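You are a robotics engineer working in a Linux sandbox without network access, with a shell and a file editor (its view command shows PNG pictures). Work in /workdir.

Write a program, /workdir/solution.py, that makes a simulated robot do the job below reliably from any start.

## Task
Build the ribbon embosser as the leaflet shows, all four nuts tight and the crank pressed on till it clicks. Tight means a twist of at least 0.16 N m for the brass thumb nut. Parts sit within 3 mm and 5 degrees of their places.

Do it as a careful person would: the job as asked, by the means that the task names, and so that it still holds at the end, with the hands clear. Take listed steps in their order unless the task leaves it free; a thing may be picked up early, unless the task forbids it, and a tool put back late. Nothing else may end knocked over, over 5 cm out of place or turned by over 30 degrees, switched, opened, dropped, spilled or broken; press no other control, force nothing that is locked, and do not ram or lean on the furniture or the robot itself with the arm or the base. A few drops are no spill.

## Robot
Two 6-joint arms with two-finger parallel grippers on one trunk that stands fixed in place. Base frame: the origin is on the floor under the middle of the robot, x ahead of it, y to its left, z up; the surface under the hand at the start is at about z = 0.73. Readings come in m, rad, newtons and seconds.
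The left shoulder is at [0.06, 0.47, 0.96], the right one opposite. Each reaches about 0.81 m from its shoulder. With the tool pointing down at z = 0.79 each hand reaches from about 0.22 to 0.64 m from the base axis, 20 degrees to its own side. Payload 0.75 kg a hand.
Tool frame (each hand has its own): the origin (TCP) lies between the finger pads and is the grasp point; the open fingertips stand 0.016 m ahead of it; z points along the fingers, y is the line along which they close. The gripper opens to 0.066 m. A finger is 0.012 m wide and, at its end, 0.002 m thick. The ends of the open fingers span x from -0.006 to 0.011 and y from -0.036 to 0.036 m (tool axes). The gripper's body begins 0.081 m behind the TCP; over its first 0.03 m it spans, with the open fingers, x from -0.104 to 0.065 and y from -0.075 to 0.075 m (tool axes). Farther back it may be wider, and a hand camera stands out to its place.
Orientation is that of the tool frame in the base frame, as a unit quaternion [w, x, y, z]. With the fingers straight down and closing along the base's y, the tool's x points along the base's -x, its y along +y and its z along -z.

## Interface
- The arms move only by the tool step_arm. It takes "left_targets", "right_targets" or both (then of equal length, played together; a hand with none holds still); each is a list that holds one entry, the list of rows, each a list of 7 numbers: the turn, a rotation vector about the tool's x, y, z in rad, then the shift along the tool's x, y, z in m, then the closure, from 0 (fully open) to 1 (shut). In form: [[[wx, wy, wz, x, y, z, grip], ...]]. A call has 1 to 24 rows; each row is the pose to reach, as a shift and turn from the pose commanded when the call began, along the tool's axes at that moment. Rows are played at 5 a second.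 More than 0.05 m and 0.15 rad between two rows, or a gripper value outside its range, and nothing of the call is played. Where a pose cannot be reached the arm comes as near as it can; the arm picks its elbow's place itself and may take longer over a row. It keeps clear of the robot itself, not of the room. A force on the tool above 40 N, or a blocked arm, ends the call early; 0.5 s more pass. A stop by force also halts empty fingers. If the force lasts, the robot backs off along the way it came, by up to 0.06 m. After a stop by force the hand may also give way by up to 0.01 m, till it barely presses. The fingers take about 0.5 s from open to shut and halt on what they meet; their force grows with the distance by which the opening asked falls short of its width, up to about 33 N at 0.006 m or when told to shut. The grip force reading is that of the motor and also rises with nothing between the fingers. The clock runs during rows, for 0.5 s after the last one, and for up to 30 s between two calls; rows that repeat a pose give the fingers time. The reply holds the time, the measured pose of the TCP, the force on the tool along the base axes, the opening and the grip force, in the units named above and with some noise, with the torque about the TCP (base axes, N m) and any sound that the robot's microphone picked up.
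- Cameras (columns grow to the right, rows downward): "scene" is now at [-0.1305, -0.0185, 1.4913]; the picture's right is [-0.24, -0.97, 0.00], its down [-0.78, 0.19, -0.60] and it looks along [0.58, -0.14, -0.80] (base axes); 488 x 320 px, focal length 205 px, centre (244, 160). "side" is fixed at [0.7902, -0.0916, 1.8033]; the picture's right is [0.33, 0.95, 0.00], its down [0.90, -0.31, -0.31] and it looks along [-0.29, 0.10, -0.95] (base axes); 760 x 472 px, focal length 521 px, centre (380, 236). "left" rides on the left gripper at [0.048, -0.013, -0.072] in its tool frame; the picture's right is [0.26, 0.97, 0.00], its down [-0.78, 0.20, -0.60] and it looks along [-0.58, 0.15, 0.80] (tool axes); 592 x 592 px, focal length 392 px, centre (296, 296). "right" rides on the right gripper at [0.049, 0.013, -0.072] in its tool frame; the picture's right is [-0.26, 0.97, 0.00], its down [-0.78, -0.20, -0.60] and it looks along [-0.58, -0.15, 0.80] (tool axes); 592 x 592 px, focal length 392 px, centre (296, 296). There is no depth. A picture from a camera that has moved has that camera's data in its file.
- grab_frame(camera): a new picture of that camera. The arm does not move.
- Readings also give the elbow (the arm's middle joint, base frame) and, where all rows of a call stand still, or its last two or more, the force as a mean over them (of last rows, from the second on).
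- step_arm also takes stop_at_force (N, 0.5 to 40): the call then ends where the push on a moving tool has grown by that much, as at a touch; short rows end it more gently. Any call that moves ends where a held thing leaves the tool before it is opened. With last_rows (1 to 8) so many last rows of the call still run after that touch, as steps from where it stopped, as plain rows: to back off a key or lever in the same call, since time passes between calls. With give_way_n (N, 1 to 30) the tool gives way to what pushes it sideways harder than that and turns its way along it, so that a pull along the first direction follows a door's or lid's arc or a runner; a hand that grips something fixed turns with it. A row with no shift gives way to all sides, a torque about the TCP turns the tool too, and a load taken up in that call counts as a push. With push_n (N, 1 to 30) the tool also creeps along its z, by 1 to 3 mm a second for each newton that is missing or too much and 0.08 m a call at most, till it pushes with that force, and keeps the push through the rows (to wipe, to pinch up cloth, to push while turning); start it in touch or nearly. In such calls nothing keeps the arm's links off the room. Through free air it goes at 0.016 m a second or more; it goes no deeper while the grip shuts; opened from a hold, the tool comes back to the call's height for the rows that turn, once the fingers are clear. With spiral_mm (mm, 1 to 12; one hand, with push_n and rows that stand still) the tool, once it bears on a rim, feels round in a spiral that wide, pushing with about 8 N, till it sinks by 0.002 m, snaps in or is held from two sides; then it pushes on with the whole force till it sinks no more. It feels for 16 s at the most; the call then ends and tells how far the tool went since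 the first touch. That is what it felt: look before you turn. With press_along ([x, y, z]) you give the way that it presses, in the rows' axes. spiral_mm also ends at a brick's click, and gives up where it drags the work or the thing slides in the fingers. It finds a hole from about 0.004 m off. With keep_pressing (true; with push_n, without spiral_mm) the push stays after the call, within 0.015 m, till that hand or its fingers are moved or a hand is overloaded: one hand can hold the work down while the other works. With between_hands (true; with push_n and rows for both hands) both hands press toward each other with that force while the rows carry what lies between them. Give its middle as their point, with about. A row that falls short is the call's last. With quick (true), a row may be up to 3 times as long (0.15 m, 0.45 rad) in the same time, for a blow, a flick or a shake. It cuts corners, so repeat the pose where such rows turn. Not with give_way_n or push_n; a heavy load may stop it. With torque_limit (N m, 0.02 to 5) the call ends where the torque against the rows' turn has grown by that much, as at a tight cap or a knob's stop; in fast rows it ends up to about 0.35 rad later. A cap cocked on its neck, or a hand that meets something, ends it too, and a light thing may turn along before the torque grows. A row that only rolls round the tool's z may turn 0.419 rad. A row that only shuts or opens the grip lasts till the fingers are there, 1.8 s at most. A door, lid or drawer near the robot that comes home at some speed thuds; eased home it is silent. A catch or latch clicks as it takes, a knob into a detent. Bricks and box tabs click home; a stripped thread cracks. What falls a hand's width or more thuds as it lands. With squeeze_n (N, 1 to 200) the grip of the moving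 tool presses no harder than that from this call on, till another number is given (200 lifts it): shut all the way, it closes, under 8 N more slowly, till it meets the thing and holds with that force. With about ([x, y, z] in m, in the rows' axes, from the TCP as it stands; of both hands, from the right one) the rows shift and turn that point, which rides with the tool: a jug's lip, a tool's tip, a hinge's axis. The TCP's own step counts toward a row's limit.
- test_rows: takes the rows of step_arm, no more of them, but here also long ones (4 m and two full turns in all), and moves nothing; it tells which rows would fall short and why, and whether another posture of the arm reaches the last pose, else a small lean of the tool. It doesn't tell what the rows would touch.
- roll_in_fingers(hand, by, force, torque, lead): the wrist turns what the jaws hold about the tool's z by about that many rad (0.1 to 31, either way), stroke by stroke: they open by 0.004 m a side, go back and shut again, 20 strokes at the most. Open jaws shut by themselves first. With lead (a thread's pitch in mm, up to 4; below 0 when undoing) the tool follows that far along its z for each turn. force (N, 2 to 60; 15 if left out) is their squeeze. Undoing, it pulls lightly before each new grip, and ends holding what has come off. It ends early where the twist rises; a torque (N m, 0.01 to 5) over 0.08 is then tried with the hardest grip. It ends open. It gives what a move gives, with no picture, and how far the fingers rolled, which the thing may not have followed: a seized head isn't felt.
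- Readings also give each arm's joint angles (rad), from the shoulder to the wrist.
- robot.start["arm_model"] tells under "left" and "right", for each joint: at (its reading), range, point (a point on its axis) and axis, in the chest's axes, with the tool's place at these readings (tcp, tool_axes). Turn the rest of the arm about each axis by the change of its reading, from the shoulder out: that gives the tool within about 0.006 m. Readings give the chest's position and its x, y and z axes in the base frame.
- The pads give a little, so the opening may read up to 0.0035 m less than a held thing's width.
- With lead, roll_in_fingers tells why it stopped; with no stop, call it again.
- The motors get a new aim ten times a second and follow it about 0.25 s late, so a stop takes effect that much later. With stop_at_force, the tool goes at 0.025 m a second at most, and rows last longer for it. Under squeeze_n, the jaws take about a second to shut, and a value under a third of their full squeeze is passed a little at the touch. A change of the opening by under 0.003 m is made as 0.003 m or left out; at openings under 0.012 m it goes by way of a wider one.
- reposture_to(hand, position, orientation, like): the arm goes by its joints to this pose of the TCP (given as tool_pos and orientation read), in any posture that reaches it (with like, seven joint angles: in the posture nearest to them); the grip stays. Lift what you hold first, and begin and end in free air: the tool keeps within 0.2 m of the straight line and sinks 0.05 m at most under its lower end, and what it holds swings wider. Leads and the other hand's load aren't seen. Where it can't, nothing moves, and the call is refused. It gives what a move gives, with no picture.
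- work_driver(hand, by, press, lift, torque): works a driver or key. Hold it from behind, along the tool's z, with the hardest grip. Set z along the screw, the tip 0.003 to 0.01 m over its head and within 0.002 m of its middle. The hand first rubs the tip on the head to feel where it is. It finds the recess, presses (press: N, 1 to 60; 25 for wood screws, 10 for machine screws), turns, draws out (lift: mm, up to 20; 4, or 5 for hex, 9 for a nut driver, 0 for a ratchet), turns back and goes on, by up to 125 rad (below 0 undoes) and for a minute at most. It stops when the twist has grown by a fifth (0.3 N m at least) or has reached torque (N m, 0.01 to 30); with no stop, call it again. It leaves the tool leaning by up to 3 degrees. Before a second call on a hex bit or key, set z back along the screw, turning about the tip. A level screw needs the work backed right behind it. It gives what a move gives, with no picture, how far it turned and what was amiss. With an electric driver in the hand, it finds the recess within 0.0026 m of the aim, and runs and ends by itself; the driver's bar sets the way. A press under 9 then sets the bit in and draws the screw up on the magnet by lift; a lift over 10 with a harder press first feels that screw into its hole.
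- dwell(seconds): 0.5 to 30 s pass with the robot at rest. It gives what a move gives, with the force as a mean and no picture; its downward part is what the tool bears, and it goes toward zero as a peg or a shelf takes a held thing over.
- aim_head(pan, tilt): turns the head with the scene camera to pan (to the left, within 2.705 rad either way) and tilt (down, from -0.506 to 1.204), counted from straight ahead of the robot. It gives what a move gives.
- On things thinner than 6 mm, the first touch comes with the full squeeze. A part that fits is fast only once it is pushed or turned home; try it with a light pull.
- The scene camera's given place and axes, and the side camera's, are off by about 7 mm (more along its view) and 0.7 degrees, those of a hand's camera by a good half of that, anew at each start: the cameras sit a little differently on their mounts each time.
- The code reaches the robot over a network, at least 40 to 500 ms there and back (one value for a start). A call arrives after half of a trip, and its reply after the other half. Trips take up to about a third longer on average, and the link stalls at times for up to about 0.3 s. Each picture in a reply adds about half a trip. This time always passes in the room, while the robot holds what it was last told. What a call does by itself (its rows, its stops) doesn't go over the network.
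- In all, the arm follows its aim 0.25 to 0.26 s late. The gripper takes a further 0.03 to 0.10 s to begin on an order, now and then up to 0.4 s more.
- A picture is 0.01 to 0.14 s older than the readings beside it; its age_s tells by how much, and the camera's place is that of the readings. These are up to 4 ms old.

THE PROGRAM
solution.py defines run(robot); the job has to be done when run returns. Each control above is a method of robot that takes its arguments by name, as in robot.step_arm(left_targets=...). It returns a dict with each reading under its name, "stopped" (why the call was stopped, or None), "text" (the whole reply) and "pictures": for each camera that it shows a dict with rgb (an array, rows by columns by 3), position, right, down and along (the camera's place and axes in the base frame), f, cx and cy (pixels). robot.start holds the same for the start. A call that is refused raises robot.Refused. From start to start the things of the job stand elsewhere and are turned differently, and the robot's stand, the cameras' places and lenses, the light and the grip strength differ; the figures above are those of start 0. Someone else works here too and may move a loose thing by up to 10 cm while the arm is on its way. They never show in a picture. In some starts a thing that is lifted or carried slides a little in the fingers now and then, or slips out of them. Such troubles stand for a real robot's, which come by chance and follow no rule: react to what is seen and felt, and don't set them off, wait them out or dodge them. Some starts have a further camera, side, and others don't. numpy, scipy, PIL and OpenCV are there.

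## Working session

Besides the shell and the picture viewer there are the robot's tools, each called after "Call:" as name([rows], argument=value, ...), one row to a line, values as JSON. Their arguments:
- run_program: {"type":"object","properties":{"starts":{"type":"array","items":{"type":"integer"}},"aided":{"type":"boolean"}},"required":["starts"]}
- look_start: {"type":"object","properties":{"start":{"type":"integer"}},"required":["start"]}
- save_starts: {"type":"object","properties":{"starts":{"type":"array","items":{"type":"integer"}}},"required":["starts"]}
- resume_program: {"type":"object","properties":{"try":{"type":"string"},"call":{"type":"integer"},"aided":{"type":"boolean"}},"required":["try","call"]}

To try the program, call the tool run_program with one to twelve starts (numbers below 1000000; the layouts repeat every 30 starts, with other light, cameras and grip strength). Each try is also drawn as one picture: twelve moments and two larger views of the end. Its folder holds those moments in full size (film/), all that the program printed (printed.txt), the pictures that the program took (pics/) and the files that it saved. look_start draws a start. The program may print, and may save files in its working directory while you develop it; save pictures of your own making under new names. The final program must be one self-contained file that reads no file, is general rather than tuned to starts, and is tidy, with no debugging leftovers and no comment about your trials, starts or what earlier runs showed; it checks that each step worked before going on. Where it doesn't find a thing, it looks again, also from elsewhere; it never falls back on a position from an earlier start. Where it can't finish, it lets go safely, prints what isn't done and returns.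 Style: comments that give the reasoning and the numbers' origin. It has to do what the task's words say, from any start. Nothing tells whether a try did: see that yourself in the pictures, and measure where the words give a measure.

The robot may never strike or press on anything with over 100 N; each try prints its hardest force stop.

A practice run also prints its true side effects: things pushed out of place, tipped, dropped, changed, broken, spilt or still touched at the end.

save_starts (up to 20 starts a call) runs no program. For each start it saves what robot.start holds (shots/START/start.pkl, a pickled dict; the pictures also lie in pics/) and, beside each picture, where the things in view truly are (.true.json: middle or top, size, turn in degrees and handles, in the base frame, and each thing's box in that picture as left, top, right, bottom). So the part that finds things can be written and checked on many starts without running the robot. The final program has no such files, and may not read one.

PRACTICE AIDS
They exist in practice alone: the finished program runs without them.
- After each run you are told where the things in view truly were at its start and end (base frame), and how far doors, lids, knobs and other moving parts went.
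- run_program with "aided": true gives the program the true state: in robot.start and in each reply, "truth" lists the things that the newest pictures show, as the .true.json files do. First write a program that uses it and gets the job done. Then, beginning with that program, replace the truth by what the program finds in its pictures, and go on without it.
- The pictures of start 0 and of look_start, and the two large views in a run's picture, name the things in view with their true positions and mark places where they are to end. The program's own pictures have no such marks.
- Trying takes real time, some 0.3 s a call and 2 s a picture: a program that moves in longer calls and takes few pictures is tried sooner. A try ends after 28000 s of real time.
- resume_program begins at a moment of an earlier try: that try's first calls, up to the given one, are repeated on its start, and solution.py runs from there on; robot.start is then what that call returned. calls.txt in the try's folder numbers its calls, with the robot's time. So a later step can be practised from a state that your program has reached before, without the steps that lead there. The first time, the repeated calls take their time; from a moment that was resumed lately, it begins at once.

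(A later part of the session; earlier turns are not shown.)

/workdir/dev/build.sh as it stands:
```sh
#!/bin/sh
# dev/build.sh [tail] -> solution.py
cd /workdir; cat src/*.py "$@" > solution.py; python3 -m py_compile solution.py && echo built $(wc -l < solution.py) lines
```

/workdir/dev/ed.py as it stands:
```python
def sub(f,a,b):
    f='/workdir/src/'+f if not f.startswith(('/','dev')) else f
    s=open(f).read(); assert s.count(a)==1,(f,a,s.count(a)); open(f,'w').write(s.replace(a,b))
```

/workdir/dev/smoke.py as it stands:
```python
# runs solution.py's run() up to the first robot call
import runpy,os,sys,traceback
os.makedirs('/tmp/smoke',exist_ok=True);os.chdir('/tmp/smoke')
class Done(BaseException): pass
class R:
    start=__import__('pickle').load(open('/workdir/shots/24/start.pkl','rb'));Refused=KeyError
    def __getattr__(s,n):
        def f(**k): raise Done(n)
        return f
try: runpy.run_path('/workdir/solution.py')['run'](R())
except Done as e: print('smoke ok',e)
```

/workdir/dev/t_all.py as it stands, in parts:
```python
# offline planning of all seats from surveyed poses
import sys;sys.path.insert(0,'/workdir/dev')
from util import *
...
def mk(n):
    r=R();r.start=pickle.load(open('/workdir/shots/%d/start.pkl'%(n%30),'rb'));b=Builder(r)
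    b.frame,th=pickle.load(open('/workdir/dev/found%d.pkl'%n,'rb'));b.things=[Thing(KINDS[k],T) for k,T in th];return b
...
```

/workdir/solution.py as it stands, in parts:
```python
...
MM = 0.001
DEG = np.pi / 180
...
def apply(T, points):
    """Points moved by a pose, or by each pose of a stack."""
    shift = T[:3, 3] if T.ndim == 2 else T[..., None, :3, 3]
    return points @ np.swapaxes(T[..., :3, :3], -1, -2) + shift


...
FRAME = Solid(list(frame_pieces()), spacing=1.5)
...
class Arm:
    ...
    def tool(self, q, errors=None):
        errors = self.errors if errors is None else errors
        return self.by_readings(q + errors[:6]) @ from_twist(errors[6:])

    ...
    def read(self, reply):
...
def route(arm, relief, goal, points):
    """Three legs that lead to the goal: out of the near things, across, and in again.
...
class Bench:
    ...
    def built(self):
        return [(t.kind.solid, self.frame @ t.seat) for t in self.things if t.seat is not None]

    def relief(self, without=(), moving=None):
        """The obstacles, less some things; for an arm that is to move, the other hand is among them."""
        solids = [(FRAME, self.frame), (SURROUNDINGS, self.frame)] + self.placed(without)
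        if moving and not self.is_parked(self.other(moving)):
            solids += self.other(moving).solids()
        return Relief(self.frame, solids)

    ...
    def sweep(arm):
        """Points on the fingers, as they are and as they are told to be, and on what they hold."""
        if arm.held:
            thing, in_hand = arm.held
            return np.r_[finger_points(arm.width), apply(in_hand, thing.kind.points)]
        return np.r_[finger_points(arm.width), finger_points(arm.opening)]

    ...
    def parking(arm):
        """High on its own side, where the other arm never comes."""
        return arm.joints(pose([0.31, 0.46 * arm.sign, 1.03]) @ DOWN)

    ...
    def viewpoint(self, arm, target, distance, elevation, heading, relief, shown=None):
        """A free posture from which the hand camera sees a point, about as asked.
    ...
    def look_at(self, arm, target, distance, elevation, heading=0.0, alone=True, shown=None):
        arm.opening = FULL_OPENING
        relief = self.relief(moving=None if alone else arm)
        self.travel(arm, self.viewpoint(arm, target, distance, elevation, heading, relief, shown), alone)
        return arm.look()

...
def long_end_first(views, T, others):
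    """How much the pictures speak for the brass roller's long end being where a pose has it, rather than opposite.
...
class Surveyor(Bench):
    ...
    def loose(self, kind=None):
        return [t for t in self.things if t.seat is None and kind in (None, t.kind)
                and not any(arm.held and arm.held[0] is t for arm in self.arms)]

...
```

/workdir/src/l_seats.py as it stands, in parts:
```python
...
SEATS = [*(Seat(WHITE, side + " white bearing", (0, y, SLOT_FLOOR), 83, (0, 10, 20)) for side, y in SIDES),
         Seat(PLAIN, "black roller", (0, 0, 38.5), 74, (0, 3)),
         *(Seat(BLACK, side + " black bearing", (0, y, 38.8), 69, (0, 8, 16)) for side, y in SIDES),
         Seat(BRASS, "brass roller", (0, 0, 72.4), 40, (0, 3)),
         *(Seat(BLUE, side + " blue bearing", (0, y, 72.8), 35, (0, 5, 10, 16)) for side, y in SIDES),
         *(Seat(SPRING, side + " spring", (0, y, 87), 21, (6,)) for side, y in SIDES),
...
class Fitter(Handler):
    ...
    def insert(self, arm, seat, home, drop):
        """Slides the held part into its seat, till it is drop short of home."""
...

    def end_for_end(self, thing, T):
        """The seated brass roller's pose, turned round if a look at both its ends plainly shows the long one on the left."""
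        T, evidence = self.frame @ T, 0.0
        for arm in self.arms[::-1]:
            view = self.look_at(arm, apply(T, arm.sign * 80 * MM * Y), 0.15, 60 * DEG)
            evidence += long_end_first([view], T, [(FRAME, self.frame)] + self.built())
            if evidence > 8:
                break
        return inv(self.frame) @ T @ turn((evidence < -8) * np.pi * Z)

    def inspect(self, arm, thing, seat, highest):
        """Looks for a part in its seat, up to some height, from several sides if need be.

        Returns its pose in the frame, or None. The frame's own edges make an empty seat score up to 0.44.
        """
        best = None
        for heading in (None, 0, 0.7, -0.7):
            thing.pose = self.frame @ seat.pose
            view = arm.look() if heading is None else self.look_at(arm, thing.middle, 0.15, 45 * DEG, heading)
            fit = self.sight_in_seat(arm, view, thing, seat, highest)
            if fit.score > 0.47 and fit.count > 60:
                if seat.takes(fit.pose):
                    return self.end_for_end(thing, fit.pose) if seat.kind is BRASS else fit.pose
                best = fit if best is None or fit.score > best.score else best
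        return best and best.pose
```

```bash
cd /workdir; export OMP_NUM_THREADS=1; dev/build.sh; python3 dev/smoke.py; cat > dev/undefined.py <<'E'
import ast,builtins,collections
src=open('/workdir/solution.py').read();t=ast.parse(src)
defs=set(dir(builtins));own=set()
for n in ast.walk(t):
    if isinstance(n,(ast.FunctionDef,ast.ClassDef)): own.add(n.name)
    elif isinstance(n,ast.Name) and isinstance(n.ctx,ast.Store): own.add(n.id)
    elif isinstance(n,ast.arg): defs.add(n.arg)
    elif isinstance(n,ast.alias): own.add((n.asname or n.name).split('.')[0])
    elif isinstance(n,ast.ExceptHandler) and n.name: defs.add(n.name)
used={n.id for n in ast.walk(t) if isinstance(n,ast.Name) and isinstance(n.ctx,ast.Load)};attrs={n.attr for n in ast.walk(t) if isinstance(n,ast.Attribute) and isinstance(n.ctx,ast.Load)}
print('undefined:',used-defs-own);print('unused:',own-used-attrs)
print('attrs never read:',{n.attr for n in ast.walk(t) if isinstance(n,ast.Attribute) and isinstance(n.ctx,ast.Store)}-attrs)
E
python3 dev/undefined.py; timeout 500 python3 dev/t_rest.py 18
```

```text
built 2589 lines
smoke ok reposture_to
undefined: set()
unused: {'__init__', '_', 'run'}
attrs never read: set()
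crank [0, 7] other 0.01 188 grips
  rest 0 up [-0.  0.  1.] h 11.0 p 0.38 R19 L0>(0)R19 R20 R20 L0>(0)R20 R19
  rest 1 up [-0.36 -0.81  0.47] h 19.7 p 0.00 R18 L44>(0)R20 R28 FAIL L36>(0)R19 R36
  rest 2 up [0.59 0.77 0.24] h 18.9 p 0.02 R48>(0)R20 L16>(2)R60>(0)R20 R15>(2)L54>(0)R19 R54>(0)R20 L16>(2)L54>(0)R20 R15>(2)L54>(0)R20
  rest 3 up [-0.4  -0.9   0.16] h 19.5 p 0.04 R59 L53>(0)R20 R44 R59 L53>(0)R19 R45
  rest 4 up [-0.4  -0.91 -0.05] h 19.5 p 0.06 R50 L53>(0)R20 R56 R51 L60>(0)R19 R49
  rest 5 up [ 0.6   0.79 -0.08] h 19.1 p 0.07 R49>(0)L0>(0)R19 L8>(5)L59>(0)R20 R23>(5)L59>(0)R19 L59>(0)R19 L9>(5)L59>(0)R20 R8>(5)L59>(0)R20
  rest 6 up [-0.38 -0.87 -0.3 ] h 19.7 p 0.02 R37 L37>(6)R38 R38 R46 L63>(0)R19 R28
  rest 7 up [-0.  0. -1.] h 11.0 p 0.41 R19 L0>(7)R19 R28 R20 L0>(7)R20 R22
```

```bash
cd /workdir; export OMP_NUM_THREADS=1; cat > /tmp/p6.py <<'E'
import sys;sys.path.insert(0,'/workdir/dev')
from ed import sub
sub('l_seats.py',"def end_for_end(self, thing, T):","def end_for_end(self, T):")
sub('l_seats.py',"self.end_for_end(thing, fit.pose)","self.end_for_end(fit.pose)")
sub('l_seats.py',"""            view = self.look_at(arm, apply(T, arm.sign * 80 * MM * Y), 0.15, 60 * DEG)
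            evidence += long_end_first([view], T, [(FRAME, self.frame)] + self.built())
            if evidence > 8:
                break
""","""            if evidence < 8:        # a picture errs by up to 4
                with contextlib.suppress(Trouble):
                    view = self.look_at(arm, apply(T, arm.sign * 80 * MM * Y), 0.15, 60 * DEG)
                    evidence += long_end_first([view], T, [(FRAME, self.frame)] + self.built())
""")
E
python3 /tmp/p6.py; cat > /tmp/q5.py <<'E'
import sys;sys.path.insert(0,'/workdir/dev')
from t_all import *
for n in (0,22,27,35,170,238,249):
    b=mk(n)
    for s in SEATS[:6]:
        t=b.loose(s.kind)
        if t: t[0].seat=s.pose
    T=b.frame@SEATS[5].pose;out=[]
    for arm in b.arms: arm.q=b.parking(arm)
    for arm in b.arms[::-1]:
        tg=apply(T,arm.sign*80*MM*Y)
        try:
            q=b.viewpoint(arm,tg,0.15,60*DEG,0,b.relief());e=(arm.tool(q)@arm.mount)[:3,3]-tg
            route(arm,b.relief(),q,b.sweep(arm));out.append((e*1e3).round())
        except Trouble as e: out.append(e)
    print(n,out)
E
python3 /tmp/q5.py; dev/build.sh; python3 dev/undefined.py; python3 dev/smoke.py; awk '{print length}' solution.py | sort -n | tail -3
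```

```text
0 [array([-58., -53., 128.]), array([-58.,  53., 128.])]
22 [array([-54., -56., 128.]), array([-61.,  49., 128.])]
27 [array([-68., -40., 128.]), array([-67.,  42., 128.])]
35 [array([-52., -59., 128.]), array([-51.,  59., 128.])]
170 [array([-59., -52., 128.]), array([-52.,  59., 128.])]
238 [array([-64., -45., 128.]), array([-52.,  59., 128.])]
249 [array([-55., -55., 128.]), array([-49.,  61., 128.])]
built 2589 lines
undefined: set()
unused: {'__init__', '_', 'run'}
attrs never read: set()
smoke ok reposture_to
142
142
145
```

Call:
run_program(starts=[454,455,456,463,466,467,470,472,474,476,477,482])

```text
start 454: the program ran to its end; ended at 2042 s after 967 calls; force stops 0; side effects: none; picture: runs/050_start454/film.png
truly, at the start (base frame, m): white lower bearing middle [0.338, 0.054, 0.746], turned 62.0 degrees; black middle bearing middle [0.345, 0.184, 0.756], turned -159.0 degrees; blue upper bearing middle [0.268, 0.039, 0.752], turned 9.0 degrees; red buffer spring middle [0.339, -0.22, 0.749], turned 144.0 degrees; bridge bar middle [0.312, -0.095, 0.744], turned -90.0 degrees; feed table middle [0.547, -0.205, 0.764], turned -90.0 degrees; white lower bearing middle [0.279, 0.283, 0.742], turned 116.0 degrees; black middle bearing middle [0.373, 0.242, 0.756], turned -20.0 degrees; blue upper bearing middle [0.332, 0.012, 0.752], turned 89.0 degrees; red buffer spring middle [0.347, -0.051, 0.749], turned -173.0 degrees; bridge bar middle [0.482, -0.184, 0.744], turned -29.0 degrees; feed table middle [0.585, -0.328, 0.764], turned 21.0 degrees; black plain roller middle [0.451, 0.162, 0.756], turned 0.0 degrees; brass pattern roller middle [0.536, 0.151, 0.756], turned 0.0 degrees; brass thumb nut middle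 [0.278, 0.094, 0.745], turned 72.0 degrees; brass thumb nut middle [0.279, -0.149, 0.745], turned 150.0 degrees
truly, at the end (base frame, m): white lower bearing middle [0.457, 0.013, 0.772], turned 90.0 degrees; black middle bearing middle [0.457, -0.112, 0.796], turned -90.0 degrees; blue upper bearing middle [0.457, -0.112, 0.826], turned -90.0 degrees; red buffer spring middle [0.457, -0.112, 0.837], turned 123.0 degrees; bridge bar middle [0.456, -0.111, 0.853], turned 90.0 degrees; feed table middle [0.411, -0.05, 0.776], turned -90.0 degrees; white lower bearing middle [0.457, -0.111, 0.772], turned -90.0 degrees; black middle bearing middle [0.457, 0.013, 0.796], turned -90.0 degrees; blue upper bearing middle [0.457, 0.013, 0.826], turned 90.0 degrees; red buffer spring middle [0.457, 0.013, 0.837], turned -97.0 degrees; bridge bar middle [0.458, 0.011, 0.853], turned -90.0 degrees; feed table middle [0.503, -0.05, 0.776], turned 90.0 degrees; black plain roller middle [0.457, -0.049, 0.778], turned 0.0 degrees; brass pattern roller middle [0.457, -0.059, 0.812], turned -1.0 degrees; brass thumb nut middle [0.433, -0.112, 0.865], turned -48.0 degrees; brass thumb nut middle [0.481, -0.112, 0.865], turned -93.0 degrees
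 266 s, left white bearing: done
 347 s, right white bearing: done
 391 s, black roller: done
 434 s, left black bearing: done
 504 s, right black bearing: done
 561 s, brass roller: done
 597 s, left blue bearing: done
 644 s, right blue bearing: done
 714 s, left spring: done
 768 s, right spring: done
 811 s, left bridge bar: done
 846 s, right bridge bar: done
1116 s, far left nut: done
1374 s, near left nut: done
1620 s, far right nut: done
1859 s, near right nut: done
1906 s, far feed table: done
1956 s, near feed table: done
2033 s, crank: done
The embosser is built.

start 455: the program ran to its end; ended at 2352 s after 1077 calls; force stops 0; side effects: none; picture: runs/050_start455/film.png
truly, at the start (base frame, m): white lower bearing middle [0.404, 0.212, 0.746], turned -98.0 degrees; black middle bearing middle [0.394, 0.266, 0.756], turned -29.0 degrees; blue upper bearing middle [0.344, -0.004, 0.752], turned -18.0 degrees; red buffer spring middle [0.281, 0.132, 0.749], turned -84.0 degrees; bridge bar middle [0.287, -0.037, 0.744], turned 35.0 degrees; feed table middle [0.547, -0.155, 0.764], turned -90.0 degrees; white lower bearing middle [0.325, 0.083, 0.746], turned -150.0 degrees; black middle bearing middle [0.363, 0.349, 0.742], turned -109.0 degrees; blue upper bearing middle [0.318, 0.156, 0.752], turned -90.0 degrees; red buffer spring middle [0.3, -0.152, 0.749], turned 163.0 degrees; bridge bar middle [0.365, -0.106, 0.744], turned -3.0 degrees; feed table middle [0.6, -0.283, 0.764], turned -88.0 degrees; black plain roller middle [0.451, 0.212, 0.756], turned 0.0 degrees; brass pattern roller middle [0.536, 0.201, 0.756], turned 0.0 degrees; brass thumb nut middle [0.448, -0.331, 0.739], turned -121.0 degrees; brass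 thumb nut middle [0.283, -0.312, 0.745], turned 79.0 degrees
truly, at the end (base frame, m): white lower bearing middle [0.457, -0.063, 0.772], turned -91.0 degrees; black middle bearing middle [0.458, 0.061, 0.796], turned -90.0 degrees; blue upper bearing middle [0.456, -0.064, 0.826], turned 89.0 degrees; red buffer spring middle [0.458, 0.061, 0.838], turned 33.0 degrees; bridge bar middle [0.457, 0.06, 0.853], turned 90.0 degrees; feed table middle [0.411, -0.001, 0.776], turned -90.0 degrees; white lower bearing middle [0.458, 0.061, 0.772], turned 90.0 degrees; black middle bearing middle [0.456, -0.064, 0.796], turned 89.0 degrees; blue upper bearing middle [0.458, 0.061, 0.826], turned 90.0 degrees; red buffer spring middle [0.456, -0.064, 0.838], turned 21.0 degrees; bridge bar middle [0.457, -0.062, 0.853], turned -90.0 degrees; feed table middle [0.503, -0.001, 0.776], turned -91.0 degrees; black plain roller middle [0.458, -0.001, 0.778], turned -1.0 degrees; brass pattern roller middle [0.457, -0.011, 0.812], turned -1.0 degrees; brass thumb nut middle [0.481, -0.063, 0.865], turned -34.0 degrees; brass thumb nut middle [0.481, 0.061, 0.865], turned -4.0 degrees
 272 s, left white bearing: done
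 318 s, right white bearing: done
 369 s, black roller: done
 415 s, left black bearing: done
 500 s, right black bearing: done
 564 s, brass roller: the brass roller isn't seen home
 658 s, brass roller: done
 708 s, left blue bearing: done
 755 s, right blue bearing: done
 825 s, left spring: done
 937 s, right spring: done
 975 s, left bridge bar: done
1021 s, right bridge bar: done
1262 s, far left nut: done
1508 s, near left nut: done
1603 s, far right nut: a straight move would leave the right arm's reach
1829 s, far right nut: done
2111 s, near right nut: done
2210 s, far feed table: done
2264 s, near feed table: done
2343 s, crank: done
The embosser is built.

start 456: the program ran to its end; ended at 2628 s after 1166 calls; force stops 1, the hardest at 40 N; side effects: none; picture: runs/050_start456/film.png
truly, at the start (base frame, m): white lower bearing middle [0.296, 0.239, 0.746], turned -139.0 degrees; black middle bearing middle [0.29, 0.316, 0.756], turned -166.0 degrees; blue upper bearing middle [0.348, 0.061, 0.752], turned -32.0 degrees; red buffer spring middle [0.399, 0.149, 0.749], turned -52.0 degrees; bridge bar middle [0.378, -0.231, 0.744], turned -170.0 degrees; feed table middle [0.547, -0.155, 0.764], turned -90.0 degrees; white lower bearing middle [0.378, 0.291, 0.746], turned -179.0 degrees; black middle bearing middle [0.315, -0.018, 0.756], turned 1.0 degrees; blue upper bearing middle [0.294, 0.03, 0.752], turned -68.0 degrees; red buffer spring middle [0.476, 0.344, 0.738], turned -6.0 degrees; bridge bar middle [0.332, -0.299, 0.744], turned 0.0 degrees; feed table middle [0.487, -0.369, 0.755], turned -49.0 degrees; black plain roller middle [0.451, 0.212, 0.756], turned 0.0 degrees; brass pattern roller middle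 [0.536, 0.201, 0.756], turned 0.0 degrees; brass thumb nut middle [0.285, -0.334, 0.742], turned 171.0 degrees; brass thumb nut middle [0.256, 0.089, 0.745], turned 18.0 degrees
truly, at the end (base frame, m): white lower bearing middle [0.457, -0.064, 0.772], turned -91.0 degrees; black middle bearing middle [0.457, -0.064, 0.796], turned -91.0 degrees; blue upper bearing middle [0.458, 0.062, 0.826], turned -90.0 degrees; bridge bar middle [0.458, 0.062, 0.853], turned 91.0 degrees; feed table middle [0.503, -0.001, 0.776], turned -90.0 degrees; white lower bearing middle [0.458, 0.062, 0.772], turned 90.0 degrees; black middle bearing middle [0.457, 0.062, 0.796], turned 90.0 degrees; blue upper bearing middle [0.457, -0.063, 0.826], turned -91.0 degrees; red buffer spring middle [0.457, -0.063, 0.838], turned -62.0 degrees; bridge bar middle [0.458, -0.062, 0.853], turned 90.0 degrees; feed table middle [0.411, -0.001, 0.776], turned -91.0 degrees; black plain roller middle [0.457, -0.002, 0.778], turned 0.0 degrees; brass pattern roller middle [0.457, -0.01, 0.812], turned -1.0 degrees; brass thumb nut middle [0.433, -0.063, 0.865], turned -140.0 degrees; brass thumb nut middle [0.481, 0.061, 0.865], turned 70.0 degrees; brass thumb nut middle [0.433, 0.061, 0.865], turned -19.0 degrees
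 266 s, left white bearing: the left white bearing sticks on its way in
 398 s, left white bearing: the left arm: stopped in row 11 (left hand): the force on the tool passed its limit at 40 N (the readings are from after the stop); the commanded pose is now the measured one
 547 s, left white bearing: done
 627 s, right white bearing: done
 676 s, black roller: done
 720 s, left black bearing: done
 792 s, right black bearing: done
 845 s, brass roller: done
 882 s, left blue bearing: done
 925 s, right blue bearing: done
 991 s, left spring: done
1030 s, right spring: the right spring doesn't find its peg
1121 s, right spring: the right spring doesn't find its peg
1241 s, right spring: done
1284 s, left bridge bar: done
1316 s, right bridge bar: done
1565 s, far left nut: done
1815 s, near left nut: done
1859 s, far right nut: a straight move would leave the right arm's reach
2071 s, far right nut: done
2099 s, near right nut: the thumb nut is no longer where it was
2417 s, near right nut: done
2458 s, far feed table: done
2540 s, near feed table: done
2618 s, crank: done
The embosser is built.

start 463: the program ran to its end; ended at 2464 s after 1173 calls; force stops 0; side effects: none; picture: runs/050_start463/film.png
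truly, at the start (base frame, m): white lower bearing middle [0.419, -0.019, 0.746], turned -37.0 degrees; black middle bearing middle [0.448, 0.28, 0.753], turned 38.0 degrees; blue upper bearing middle [0.696, 0.228, 0.752], turned 171.0 degrees; red buffer spring middle [0.606, 0.288, 0.738], turned 165.0 degrees; bridge bar middle [0.469, 0.116, 0.744], turned -24.0 degrees; feed table middle [0.728, -0.323, 0.764], turned -170.0 degrees; white lower bearing middle [0.472, 0.203, 0.746], turned 144.0 degrees; black middle bearing middle [0.573, 0.291, 0.742], turned -175.0 degrees; blue upper bearing middle [0.405, 0.053, 0.752], turned 128.0 degrees; red buffer spring middle [0.427, 0.142, 0.749], turned 90.0 degrees; bridge bar middle [0.433, -0.105, 0.744], turned 93.0 degrees; feed table middle [0.588, -0.432, 0.748], turned 6.0 degrees; black plain roller middle [0.551, 0.162, 0.756], turned 0.0 degrees; brass pattern roller middle [0.636, 0.151, 0.756], turned 0.0 degrees; brass thumb nut middle [0.5, -0.189, 0.745], turned 65.0 degrees; brass thumb nut middle [0.458, -0.349, 0.745], turned -65.0 degrees
truly, at the end (base frame, m): white lower bearing middle [0.557, -0.112, 0.772], turned -91.0 degrees; black middle bearing middle [0.558, 0.012, 0.796], turned 90.0 degrees; blue upper bearing middle [0.557, -0.113, 0.826], turned 89.0 degrees; red buffer spring middle [0.557, -0.113, 0.838], turned -59.0 degrees; bridge bar middle [0.556, -0.112, 0.853], turned 90.0 degrees; feed table middle [0.603, -0.051, 0.776], turned -90.0 degrees; white lower bearing middle [0.557, 0.011, 0.772], turned -90.0 degrees; black middle bearing middle [0.557, -0.112, 0.796], turned 89.0 degrees; blue upper bearing middle [0.558, 0.012, 0.826], turned -90.0 degrees; red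 buffer spring middle [0.558, 0.012, 0.837], turned -159.0 degrees; bridge bar middle [0.558, 0.01, 0.853], turned 90.0 degrees; feed table middle [0.511, -0.051, 0.776], turned 90.0 degrees; black plain roller middle [0.557, -0.051, 0.778], turned 0.0 degrees; brass pattern roller middle [0.557, -0.06, 0.812], turned -1.0 degrees; brass thumb nut middle [0.581, -0.113, 0.865], turned 60.0 degrees; brass thumb nut middle [0.581, 0.011, 0.865], turned -101.0 degrees
 285 s, left white bearing: done
 332 s, right white bearing: done
 423 s, black roller: done
 508 s, left black bearing: done
 596 s, right black bearing: done
 654 s, brass roller: done
 703 s, left blue bearing: done
 771 s, right blue bearing: done
 871 s, left spring: done
 981 s, right spring: done
1019 s, left bridge bar: done
1105 s, right bridge bar: done
1442 s, far left nut: done
1714 s, near left nut: done
1995 s, far right nut: done
2243 s, near right nut: done
2308 s, far feed table: done
2360 s, near feed table: done
2455 s, crank: done
The embosser is built.

start 466: the program ran to its end; ended at 1130 s after 425 calls; force stops 0; side effects: none; picture: runs/050_start466/film.png
truly, at the start (base frame, m): white lower bearing middle [0.459, 0.225, 0.746], turned -5.0 degrees; black middle bearing middle [0.377, 0.208, 0.756], turned -81.0 degrees; blue upper bearing middle [0.337, 0.052, 0.752], turned 153.0 degrees; red buffer spring middle [0.48, 0.265, 0.749], turned 128.0 degrees; bridge bar middle [0.335, -0.189, 0.744], turned 85.0 degrees; feed table middle [0.597, -0.205, 0.764], turned -90.0 degrees; white lower bearing middle [0.298, 0.263, 0.746], turned 10.0 degrees; black middle bearing middle [0.329, 0.209, 0.756], turned 87.0 degrees; blue upper bearing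 middle [0.46, -0.201, 0.752], turned -24.0 degrees; red buffer spring middle [0.402, 0.157, 0.749], turned 108.0 degrees; bridge bar middle [0.404, -0.343, 0.744], turned -107.0 degrees; feed table middle [0.55, -0.353, 0.764], turned 156.0 degrees; black plain roller middle [0.501, 0.162, 0.756], turned 0.0 degrees; brass pattern roller middle [0.586, 0.151, 0.756], turned 0.0 degrees; brass thumb nut middle [0.32, 0.115, 0.745], turned -74.0 degrees; brass thumb nut middle [0.402, -0.029, 0.745], turned 16.0 degrees
truly, at the end (base frame, m): white lower bearing middle [0.508, -0.113, 0.772], turned -90.0 degrees; black middle bearing middle [0.507, 0.012, 0.796], turned -90.0 degrees; blue upper bearing middle [0.337, 0.052, 0.752], turned 153.0 degrees; red buffer spring middle [0.48, 0.265, 0.749], turned 128.0 degrees; bridge bar middle [0.335, -0.189, 0.744], turned 85.0 degrees; feed table middle [0.597, -0.205, 0.764], turned -90.0 degrees; white lower bearing middle [0.508, 0.012, 0.772], turned 90.0 degrees; black middle bearing middle [0.507, -0.112, 0.796], turned -90.0 degrees; blue upper bearing middle [0.46, -0.201, 0.752], turned -24.0 degrees; red buffer spring middle [0.402, 0.157, 0.749], turned 108.0 degrees; bridge bar middle [0.404, -0.343, 0.744], turned -107.0 degrees; feed table middle [0.55, -0.353, 0.764], turned 156.0 degrees; black plain roller middle [0.507, -0.049, 0.778], turned 0.0 degrees; brass pattern roller middle [0.661, 0.138, 0.756], turned -7.0 degrees; brass thumb nut middle [0.403, -0.028, 0.745], turned 16.0 degrees; brass thumb nut middle [0.511, -0.189, 0.745], turned 151.0 degrees
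 302 s, left white bearing: done
 402 s, right white bearing: done
 456 s, black roller: done
 465 s, left black bearing: the black middle bearing is no longer where it was
 549 s, left black bearing: done
 646 s, right black bearing: done
 674 s, brass roller: the left arm: stopped in row 4 (left hand): the held thing left the tool; the commanded pose is now the measured one
 726 s, brass roller: the brass pattern roller can't be drawn nearer
 772 s, brass roller: the brass pattern roller can't be drawn nearer
 817 s, brass roller: the brass pattern roller can't be drawn nearer
 881 s, brass roller: the brass pattern roller can't be drawn nearer
 934 s, brass roller: the brass pattern roller can't be drawn nearer
 993 s, brass roller: the brass pattern roller can't be drawn nearer
1039 s, brass roller: the brass pattern roller can't be drawn nearer
1117 s, brass roller: the brass pattern roller can't be drawn nearer
Stopped, for the brass roller can't be fitted. Not done: brass roller, left blue bearing, right blue bearing, left spring, right spring, left bridge bar, right bridge bar, far left nut, near left nut, far right nut, near right nut, far feed table, near feed table, crank.

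start 467: the program ran to its end; ended at 2398 s after 1115 calls; force stops 0; side effects: none; picture: runs/050_start467/film.png
truly, at the start (base frame, m): white lower bearing middle [0.376, 0.243, 0.746], turned -64.0 degrees; black middle bearing middle [0.538, 0.348, 0.742], turned -62.0 degrees; blue upper bearing middle [0.493, -0.145, 0.752], turned -75.0 degrees; red buffer spring middle [0.461, 0.274, 0.749], turned 66.0 degrees; bridge bar middle [0.412, -0.045, 0.744], turned -90.0 degrees; feed table middle [0.706, -0.368, 0.755], turned 104.0 degrees; white lower bearing middle [0.361, 0.005, 0.746], turned 24.0 degrees; black middle bearing middle [0.365, 0.183, 0.756], turned -108.0 degrees; blue upper bearing middle [0.476, 0.2, 0.752], turned -154.0 degrees; red buffer spring middle [0.455, -0.133, 0.749], turned 90.0 degrees; bridge bar middle [0.443, 0.092, 0.744], turned -52.0 degrees; feed table middle [0.599, -0.39, 0.755], turned 95.0 degrees; black plain roller middle [0.551, 0.212, 0.756], turned 0.0 degrees; brass pattern roller middle [0.636, 0.201, 0.756], turned 0.0 degrees; brass thumb nut middle [0.536, -0.33, 0.739], turned 127.0 degrees; brass thumb nut middle [0.41, -0.284, 0.745], turned 16.0 degrees
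truly, at the end (base frame, m): white lower bearing middle [0.557, 0.062, 0.772], turned 90.0 degrees; black middle bearing middle [0.557, -0.061, 0.796], turned -91.0 degrees; blue upper bearing middle [0.557, -0.061, 0.826], turned -91.0 degrees; red buffer spring middle [0.557, 0.064, 0.837], turned -67.0 degrees; bridge bar middle [0.559, 0.063, 0.853], turned -90.0 degrees; feed table middle [0.511, 0.0, 0.776], turned -90.0 degrees; black middle bearing middle [0.558, 0.063, 0.796], turned 90.0 degrees; blue upper bearing middle [0.558, 0.063, 0.826], turned -90.0 degrees; red buffer spring middle [0.557, -0.061, 0.838], turned -34.0 degrees; bridge bar middle [0.557, -0.06, 0.853], turned -90.0 degrees; feed table middle [0.604, 0.0, 0.776], turned 90.0 degrees; black plain roller middle [0.557, 0.0, 0.778], turned 0.0 degrees; brass pattern roller middle [0.557, -0.009, 0.812], turned -1.0 degrees; brass thumb nut middle [0.533, -0.061, 0.865], turned -96.0 degrees; brass thumb nut middle [0.581, -0.062, 0.865], turned -32.0 degrees; brass thumb nut middle [0.534, 0.063, 0.865], turned 173.0 degrees
 261 s, left white bearing: done
 316 s, right white bearing: done
 368 s, black roller: done
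 412 s, left black bearing: done
 496 s, right black bearing: done
 557 s, brass roller: done
 607 s, left blue bearing: done
 656 s, right blue bearing: done
 808 s, left spring: done
 884 s, right spring: done
 926 s, left bridge bar: done
 998 s, right bridge bar: done
1286 s, far left nut: done
1552 s, near left nut: done
1822 s, far right nut: done
2107 s, near right nut: done
2222 s, far feed table: done
2306 s, near feed table: done
2389 s, crank: done
The embosser is built.

start 470: the program ran to its end; ended at 2284 s after 1125 calls; force stops 1, the hardest at 40 N; side effects: none; picture: runs/050_start470/film.png
truly, at the start (base frame, m): white lower bearing middle [0.345, -0.039, 0.746], turned -55.0 degrees; black middle bearing middle [0.407, -0.141, 0.756], turned -73.0 degrees; blue upper bearing middle [0.421, 0.06, 0.752], turned -100.0 degrees; red buffer spring middle [0.427, 0.288, 0.738], turned 180.0 degrees; bridge bar middle [0.369, 0.157, 0.744], turned -5.0 degrees; feed table middle [0.611, -0.269, 0.764], turned -95.0 degrees; white lower bearing middle [0.3, 0.137, 0.746], turned 166.0 degrees; black middle bearing middle [0.557, 0.289, 0.742], turned 86.0 degrees; blue upper bearing middle [0.313, -0.105, 0.752], turned 116.0 degrees; red buffer spring middle [0.335, -0.151, 0.749], turned 100.0 degrees; bridge bar middle [0.362, -0.348, 0.744], turned 10.0 degrees; feed table middle [0.561, -0.431, 0.755], turned -31.0 degrees; black plain roller middle [0.501, 0.162, 0.756], turned 0.0 degrees; brass pattern roller middle [0.586, 0.151, 0.756], turned 0.0 degrees; brass thumb nut middle [0.387, -0.236, 0.745], turned 174.0 degrees; brass thumb nut middle [0.495, -0.163, 0.745], turned 60.0 degrees
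truly, at the end (base frame, m): white lower bearing middle [0.508, -0.111, 0.772], turned -89.0 degrees; black middle bearing middle [0.507, 0.014, 0.796], turned -89.0 degrees; blue upper bearing middle [0.507, 0.014, 0.826], turned -89.0 degrees; red buffer spring middle [0.508, -0.111, 0.838], turned 112.0 degrees; bridge bar middle [0.509, -0.11, 0.853], turned 91.0 degrees; feed table middle [0.553, -0.049, 0.776], turned -89.0 degrees; white lower bearing middle [0.506, 0.012, 0.772], turned -89.0 degrees; black middle bearing middle [0.508, -0.111, 0.796], turned -90.0 degrees; blue upper bearing middle [0.508, -0.111, 0.826], turned -90.0 degrees; red buffer spring middle [0.507, 0.014, 0.838], turned -165.0 degrees; bridge bar middle [0.508, 0.014, 0.853], turned -89.0 degrees; feed table middle [0.462, -0.05, 0.776], turned 91.0 degrees; black plain roller middle [0.507, -0.049, 0.778], turned 1.0 degrees; brass pattern roller middle [0.507, -0.058, 0.812], turned 0.0 degrees; brass thumb nut middle [0.532, -0.111, 0.865], turned 60.0 degrees; brass thumb nut middle [0.484, -0.111, 0.865], turned 86.0 degrees
 251 s, left white bearing: done
 305 s, right white bearing: done
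 354 s, black roller: the left arm: stopped in row 6 (left hand): the force on the tool passed its limit at 40 N (the readings are from after the stop); the commanded pose is now the measured one
 371 s, black roller: done
 417 s, left black bearing: done
 502 s, right black bearing: done
 586 s, brass roller: done
 626 s, left blue bearing: done
 672 s, right blue bearing: done
 812 s, left spring: done
 923 s, right spring: done
 961 s, left bridge bar: done
1033 s, right bridge bar: done
1306 s, far left nut: done
1561 s, near left nut: done
1799 s, far right nut: done
2047 s, near right nut: done
2064 s, far feed table: the right arm: stopped in row 5 (right hand): the held thing left the tool; the commanded pose is now the measured one
2149 s, far feed table: done
2197 s, near feed table: done
2274 s, crank: done
The embosser is built.

start 472: the program ran to its end; ended at 9609 s after 6607 calls; force stops 0; side effects: none; picture: runs/050_start472/film.png
truly, at the start (base frame, m): white lower bearing middle [0.391, 0.38, 0.743], turned -123.0 degrees; black middle bearing middle [0.456, 0.083, 0.756], turned -33.0 degrees; blue upper bearing middle [0.495, 0.356, 0.752], turned -94.0 degrees; red buffer spring middle [0.509, 0.29, 0.749], turned -79.0 degrees; bridge bar middle [0.369, 0.084, 0.744], turned -11.0 degrees; feed table middle [0.647, -0.105, 0.764], turned -90.0 degrees; white lower bearing middle [0.702, 0.329, 0.746], turned 83.0 degrees; black middle bearing middle [0.359, 0.303, 0.756], turned 180.0 degrees; blue upper bearing middle [0.35, 0.23, 0.752], turned -16.0 degrees; red buffer spring middle [0.406, 0.314, 0.749], turned -91.0 degrees; bridge bar middle [0.397, 0.156, 0.744], turned 83.0 degrees; feed table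 middle [0.716, -0.254, 0.764], turned -72.0 degrees; black plain roller middle [0.551, 0.262, 0.756], turned 0.0 degrees; brass pattern roller middle [0.636, 0.251, 0.756], turned 0.0 degrees; brass thumb nut middle [0.461, -0.122, 0.745], turned -126.0 degrees; brass thumb nut middle [0.371, -0.259, 0.745], turned -61.0 degrees
truly, at the end (base frame, m): white lower bearing middle [0.567, -0.019, 0.772], turned -90.0 degrees; black middle bearing middle [0.566, -0.019, 0.796], turned -90.0 degrees; blue upper bearing middle [0.567, -0.019, 0.826], turned -90.0 degrees; red buffer spring middle [0.567, 0.105, 0.838], turned 111.0 degrees; bridge bar middle [0.568, 0.104, 0.853], turned 89.0 degrees; feed table middle [0.656, -0.112, 0.764], turned -90.0 degrees; white lower bearing middle [0.567, 0.105, 0.772], turned 90.0 degrees; black middle bearing middle [0.567, 0.105, 0.796], turned 90.0 degrees; blue upper bearing middle [0.567, 0.105, 0.826], turned -90.0 degrees; red buffer spring middle [0.567, -0.019, 0.838], turned 65.0 degrees; bridge bar middle [0.568, -0.019, 0.853], turned -90.0 degrees; feed table middle [0.725, -0.261, 0.764], turned -72.0 degrees; black plain roller middle [0.566, 0.044, 0.778], turned 0.0 degrees; brass pattern roller middle [0.567, 0.033, 0.812], turned 0.0 degrees; brass thumb nut middle [0.591, 0.105, 0.865], turned -155.0 degrees; brass thumb nut middle [0.543, 0.104, 0.865], turned 6.0 degrees
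 272 s, left white bearing: done
 360 s, right white bearing: done
 406 s, black roller: done
 447 s, left black bearing: done
 460 s, right black bearing: the black middle bearing is no longer where it was
 565 s, right black bearing: done
 632 s, brass roller: done
 668 s, left blue bearing: done
 738 s, right blue bearing: done
 803 s, left spring: done
 895 s, right spring: the right spring isn't seen home
 957 s, right spring: done
 998 s, left bridge bar: done
1073 s, right bridge bar: done
1304 s, far left nut: done
1385 s, near left nut: the near left nut isn't seen on its stud
2369 s, near left nut: the near left nut doesn't get tight
3381 s, near left nut: the near left nut doesn't get tight
4386 s, near left nut: the near left nut doesn't get tight
5404 s, near left nut: the near left nut doesn't get tight
6426 s, near left nut: the near left nut doesn't get tight
7448 s, near left nut: the near left nut doesn't get tight
8523 s, near left nut: the near left nut doesn't get tight
9603 s, near left nut: the near left nut doesn't get tight
Stopped, for the near left nut can't be fitted. Not done: near left nut, far right nut, near right nut, far feed table, near feed table, crank.

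start 474: the program ran to its end; ended at 2055 s after 1038 calls; force stops 0; side effects: none; picture: runs/050_start474/film.png
truly, at the start (base frame, m): white lower bearing middle [0.294, 0.126, 0.746], turned -74.0 degrees; black middle bearing middle [0.361, -0.049, 0.756], turned 104.0 degrees; blue upper bearing middle [0.346, 0.025, 0.752], turned -138.0 degrees; red buffer spring middle [0.407, 0.151, 0.749], turned 23.0 degrees; bridge bar middle [0.312, -0.095, 0.744], turned -90.0 degrees; feed table middle [0.547, -0.205, 0.764], turned -90.0 degrees; white lower bearing middle [0.395, 0.269, 0.746], turned -162.0 degrees; black middle bearing middle [0.367, 0.19, 0.756], turned -18.0 degrees; blue upper bearing middle [0.303, 0.17, 0.752], turned -4.0 degrees; red buffer spring middle [0.274, -0.263, 0.749], turned -119.0 degrees; bridge bar middle [0.403, -0.184, 0.744], turned 157.0 degrees; feed table middle [0.591, -0.332, 0.764], turned -122.0 degrees; black plain roller middle [0.451, 0.162, 0.756], turned 0.0 degrees; brass pattern roller middle [0.536, 0.151, 0.756], turned 0.0 degrees; brass thumb nut middle [0.273, -0.189, 0.745], turned -67.0 degrees; brass thumb nut middle [0.361, -0.357, 0.745], turned 115.0 degrees
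truly, at the end (base frame, m): white lower bearing middle [0.456, 0.013, 0.772], turned 90.0 degrees; black middle bearing middle [0.456, -0.113, 0.796], turned 90.0 degrees; blue upper bearing middle [0.456, -0.112, 0.826], turned -91.0 degrees; red buffer spring middle [0.456, 0.013, 0.838], turned -165.0 degrees; bridge bar middle [0.457, -0.111, 0.853], turned 90.0 degrees; feed table middle [0.41, -0.05, 0.776], turned -90.0 degrees; white lower bearing middle [0.456, -0.111, 0.772], turned -90.0 degrees; black middle bearing middle [0.457, 0.013, 0.796], turned 90.0 degrees; blue upper bearing middle [0.457, 0.012, 0.826], turned -90.0 degrees; red buffer spring middle [0.456, -0.113, 0.837], turned 107.0 degrees; bridge bar middle [0.457, 0.011, 0.853], turned 90.0 degrees; feed table middle [0.502, -0.05, 0.776], turned -89.0 degrees; black plain roller middle [0.457, -0.05, 0.778], turned 0.0 degrees; brass pattern roller middle [0.456, -0.06, 0.812], turned -1.0 degrees; brass thumb nut middle [0.432, 0.012, 0.865], turned 110.0 degrees; brass thumb nut middle [0.481, -0.112, 0.865], turned -139.0 degrees
 222 s, left white bearing: the white lower bearing sits too far askew in the fingers
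 326 s, left white bearing: done
 411 s, right white bearing: done
 456 s, black roller: done
 506 s, left black bearing: done
 551 s, right black bearing: done
 617 s, brass roller: done
 653 s, left blue bearing: done
 702 s, right blue bearing: done
 766 s, left spring: done
 826 s, right spring: done
 864 s, left bridge bar: done
 902 s, right bridge bar: done
1138 s, far left nut: done
1386 s, near left nut: done
1630 s, far right nut: done
1867 s, near right nut: done
1909 s, far feed table: done
1966 s, near feed table: done
2046 s, crank: done
The embosser is built.

start 476: the program ran to its end; ended at 2166 s after 1035 calls; force stops 0; side effects: none; picture: runs/050_start476/film.png
truly, at the start (base frame, m): white lower bearing middle [0.314, 0.24, 0.746], turned -91.0 degrees; black middle bearing middle [0.291, 0.339, 0.751], turned -173.0 degrees; blue upper bearing middle [0.344, -0.007, 0.752], turned -172.0 degrees; red buffer spring middle [0.268, 0.231, 0.749], turned 127.0 degrees; bridge bar middle [0.476, -0.329, 0.742], turned 118.0 degrees; feed table middle [0.542, -0.209, 0.764], turned -4.0 degrees; white lower bearing middle [0.359, 0.303, 0.746], turned 95.0 degrees; black middle bearing middle [0.317, -0.063, 0.756], turned 4.0 degrees; blue upper bearing middle [0.365, -0.167, 0.752], turned 129.0 degrees; red buffer spring middle [0.363, 0.152, 0.749], turned 148.0 degrees; bridge bar middle [0.391, -0.311, 0.744], turned 24.0 degrees; feed table middle [0.627, -0.307, 0.764], turned -62.0 degrees; black plain roller middle [0.451, 0.212, 0.756], turned 0.0 degrees; brass pattern roller middle [0.536, 0.201, 0.756], turned 0.0 degrees; brass thumb nut middle [0.304, -0.2, 0.745], turned 108.0 degrees; brass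 thumb nut middle [0.475, -0.135, 0.745], turned 128.0 degrees
truly, at the end (base frame, m): white lower bearing middle [0.457, 0.061, 0.772], turned 90.0 degrees; black middle bearing middle [0.458, -0.062, 0.796], turned -90.0 degrees; blue upper bearing middle [0.458, 0.062, 0.826], turned -90.0 degrees; red buffer spring middle [0.458, -0.063, 0.838], turned -57.0 degrees; bridge bar middle [0.459, -0.062, 0.853], turned 90.0 degrees; feed table middle [0.504, -0.001, 0.776], turned 90.0 degrees; white lower bearing middle [0.458, -0.063, 0.772], turned -90.0 degrees; black middle bearing middle [0.458, 0.062, 0.796], turned 90.0 degrees; blue upper bearing middle [0.458, -0.063, 0.826], turned 89.0 degrees; red buffer spring middle [0.458, 0.062, 0.838], turned -22.0 degrees; bridge bar middle [0.458, 0.062, 0.853], turned 89.0 degrees; feed table middle [0.412, -0.001, 0.776], turned 90.0 degrees; black plain roller middle [0.458, -0.001, 0.778], turned 0.0 degrees; brass pattern roller middle [0.458, -0.01, 0.812], turned -1.0 degrees; brass thumb nut middle [0.434, -0.063, 0.865], turned 147.0 degrees; brass thumb nut middle [0.482, -0.063, 0.865], turned 57.0 degrees
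 284 s, left white bearing: done
 369 s, right white bearing: done
 416 s, black roller: done
 462 s, left black bearing: done
 540 s, right black bearing: done
 596 s, brass roller: done
 649 s, left blue bearing: done
 688 s, right blue bearing: done
 746 s, left spring: done
 819 s, right spring: done
 834 s, left bridge bar: the bridge bar sits too far askew in the fingers
 961 s, left bridge bar: done
1027 s, right bridge bar: done
1283 s, far left nut: done
1504 s, near left nut: done
1732 s, far right nut: done
1971 s, near right nut: done
2020 s, far feed table: done
2080 s, near feed table: done
2157 s, crank: done
The embosser is built.

start 477: the program ran to its end; ended at 2434 s after 1099 calls; force stops 0; side effects: none; picture: runs/050_start477/film.png
truly, at the start (base frame, m): white lower bearing middle [0.578, 0.168, 0.746], turned 66.0 degrees; black middle bearing middle [0.35, 0.087, 0.756], turned 110.0 degrees; blue upper bearing middle [0.44, -0.319, 0.752], turned -73.0 degrees; red buffer spring middle [0.504, 0.055, 0.749], turned 40.0 degrees; bridge bar middle [0.461, -0.071, 0.744], turned 4.0 degrees; feed table middle [0.672, -0.529, 0.748], turned -178.0 degrees; white lower bearing middle [0.497, 0.143, 0.746], turned -122.0 degrees; black middle bearing middle [0.389, -0.127, 0.756], turned 103.0 degrees; blue upper bearing middle [0.442, 0.122, 0.752], turned -139.0 degrees; red buffer spring middle [0.493, -0.439, 0.749], turned 8.0 degrees; bridge bar middle [0.383, -0.024, 0.744], turned -45.0 degrees; feed table middle [0.657, -0.383, 0.764], turned 7.0 degrees; black plain roller middle [0.551, 0.062, 0.756], turned 0.0 degrees; brass pattern roller middle [0.636, 0.051, 0.756], turned 0.0 degrees;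 brass thumb nut middle [0.353, -0.273, 0.745], turned -176.0 degrees; brass thumb nut middle [0.352, -0.378, 0.745], turned 169.0 degrees
truly, at the end (base frame, m): white lower bearing middle [0.557, -0.212, 0.772], turned -90.0 degrees; black middle bearing middle [0.556, -0.212, 0.796], turned 89.0 degrees; blue upper bearing middle [0.557, -0.087, 0.826], turned 90.0 degrees; red buffer spring middle [0.555, -0.212, 0.837], turned -24.0 degrees; bridge bar middle [0.555, -0.212, 0.853], turned 90.0 degrees; feed table middle [0.511, -0.15, 0.776], turned -90.0 degrees; white lower bearing middle [0.558, -0.087, 0.772], turned 90.0 degrees; black middle bearing middle [0.557, -0.087, 0.796], turned 90.0 degrees; blue upper bearing middle [0.556, -0.212, 0.826], turned 89.0 degrees; red buffer spring middle [0.557, -0.088, 0.838], turned 24.0 degrees; bridge bar middle [0.557, -0.088, 0.853], turned -90.0 degrees; feed table middle [0.603, -0.15, 0.776], turned 90.0 degrees; black plain roller middle [0.557, -0.15, 0.778], turned 0.0 degrees; brass pattern roller middle [0.556, -0.16, 0.812], turned 179.0 degrees; brass thumb nut middle [0.532, -0.212, 0.865], turned -124.0 degrees; brass thumb nut middle [0.533, -0.088, 0.865], turned -94.0 degrees
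 310 s, left white bearing: done
 396 s, right white bearing: done
 497 s, black roller: done
 540 s, left black bearing: done
 586 s, right black bearing: done
 696 s, brass roller: done
 731 s, left blue bearing: done
 819 s, right blue bearing: done
 857 s, left spring: the left spring doesn't find its peg
 976 s, left spring: done
1035 s, right spring: done
1077 s, left bridge bar: done
1115 s, right bridge bar: done
1387 s, far left nut: done
1620 s, near left nut: done
1880 s, far right nut: done
2116 s, near right nut: done
2174 s, far feed table: done
2200 s, near feed table: the right arm: stopped in row 9 (right hand): the held thing left the tool; the commanded pose is now the measured one
2350 s, near feed table: done
2425 s, crank: done
The embosser is built.

start 482: the program ran to its end; ended at 4502 s after 771 calls; force stops 0; side effects: em low on the floor; picture: runs/050_start482/film.png
truly, at the start (base frame, m): white lower bearing middle [0.364, 0.317, 0.746], turned -75.0 degrees; black middle bearing middle [0.302, 0.292, 0.756], turned 118.0 degrees; blue upper bearing middle [0.304, 0.218, 0.752], turned 18.0 degrees; red buffer spring middle [0.545, 0.308, 0.749], turned -65.0 degrees; bridge bar middle [0.328, -0.303, 0.744], turned 148.0 degrees; feed table middle [0.597, -0.155, 0.764], turned -90.0 degrees; white lower bearing middle [0.409, 0.036, 0.746], turned 140.0 degrees; black middle bearing middle [0.352, 0.266, 0.756], turned 54.0 degrees; blue upper bearing middle [0.651, 0.266, 0.752], turned -35.0 degrees; red buffer spring middle [0.413, 0.269, 0.749], turned 81.0 degrees; bridge bar middle [0.371, -0.157, 0.744], turned 21.0 degrees; feed table middle [0.69, -0.365, 0.755], turned -10.0 degrees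; black plain roller middle [0.501, 0.212, 0.756], turned 0.0 degrees; brass pattern roller middle [0.586, 0.201, 0.756], turned 0.0 degrees; brass thumb nut middle [0.298, -0.213, 0.745], turned 2.0 degrees; brass thumb nut middle [0.411, -0.239, 0.745], turned -95.0 degrees
truly, at the end (base frame, m): white lower bearing middle [-0.607, 0.835, 0.007], turned -156.0 degrees; black middle bearing middle [0.302, 0.292, 0.756], turned 118.0 degrees; blue upper bearing middle [0.304, 0.218, 0.752], turned 18.0 degrees; red buffer spring middle [0.545, 0.308, 0.749], turned -65.0 degrees; bridge bar middle [0.328, -0.303, 0.744], turned 148.0 degrees; feed table middle [0.597, -0.155, 0.764], turned -90.0 degrees; white lower bearing middle [0.507, 0.062, 0.772], turned 91.0 degrees; black middle bearing middle [0.352, 0.266, 0.756], turned 54.0 degrees; blue upper bearing middle [0.651, 0.266, 0.752], turned -35.0 degrees; red buffer spring middle [0.413, 0.269, 0.749], turned 81.0 degrees; bridge bar middle [0.371, -0.157, 0.744], turned 21.0 degrees; feed table middle [0.69, -0.365, 0.755], turned -10.0 degrees; black plain roller middle [0.501, 0.212, 0.756], turned 0.0 degrees; brass pattern roller middle [0.586, 0.201, 0.756], turned 0.0 degrees; brass thumb nut middle [0.298, -0.213, 0.745], turned 2.0 degrees; brass thumb nut middle [0.411, -0.239, 0.745], turned -95.0 degrees
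 251 s, left white bearing: done
 291 s, right white bearing: the white lower bearing is no longer where it was
 753 s, right white bearing: no white lower bearing is to be had
1267 s, right white bearing: no white lower bearing is to be had
1798 s, right white bearing: no white lower bearing is to be had
2318 s, right white bearing: no white lower bearing is to be had
2685 s, right white bearing: no white lower bearing is to be had
3356 s, right white bearing: no white lower bearing is to be had
3938 s, right white bearing: no white lower bearing is to be had
4468 s, right white bearing: no white lower bearing is to be had
Stopped, for the right white bearing can't be fitted. Not done: right white bearing, black roller, left black bearing, right black bearing, brass roller, left blue bearing, right blue bearing, left spring, right spring, left bridge bar, right bridge bar, far left nut, near left nut, far right nut, near right nut, far feed table, near feed table, crank.
```

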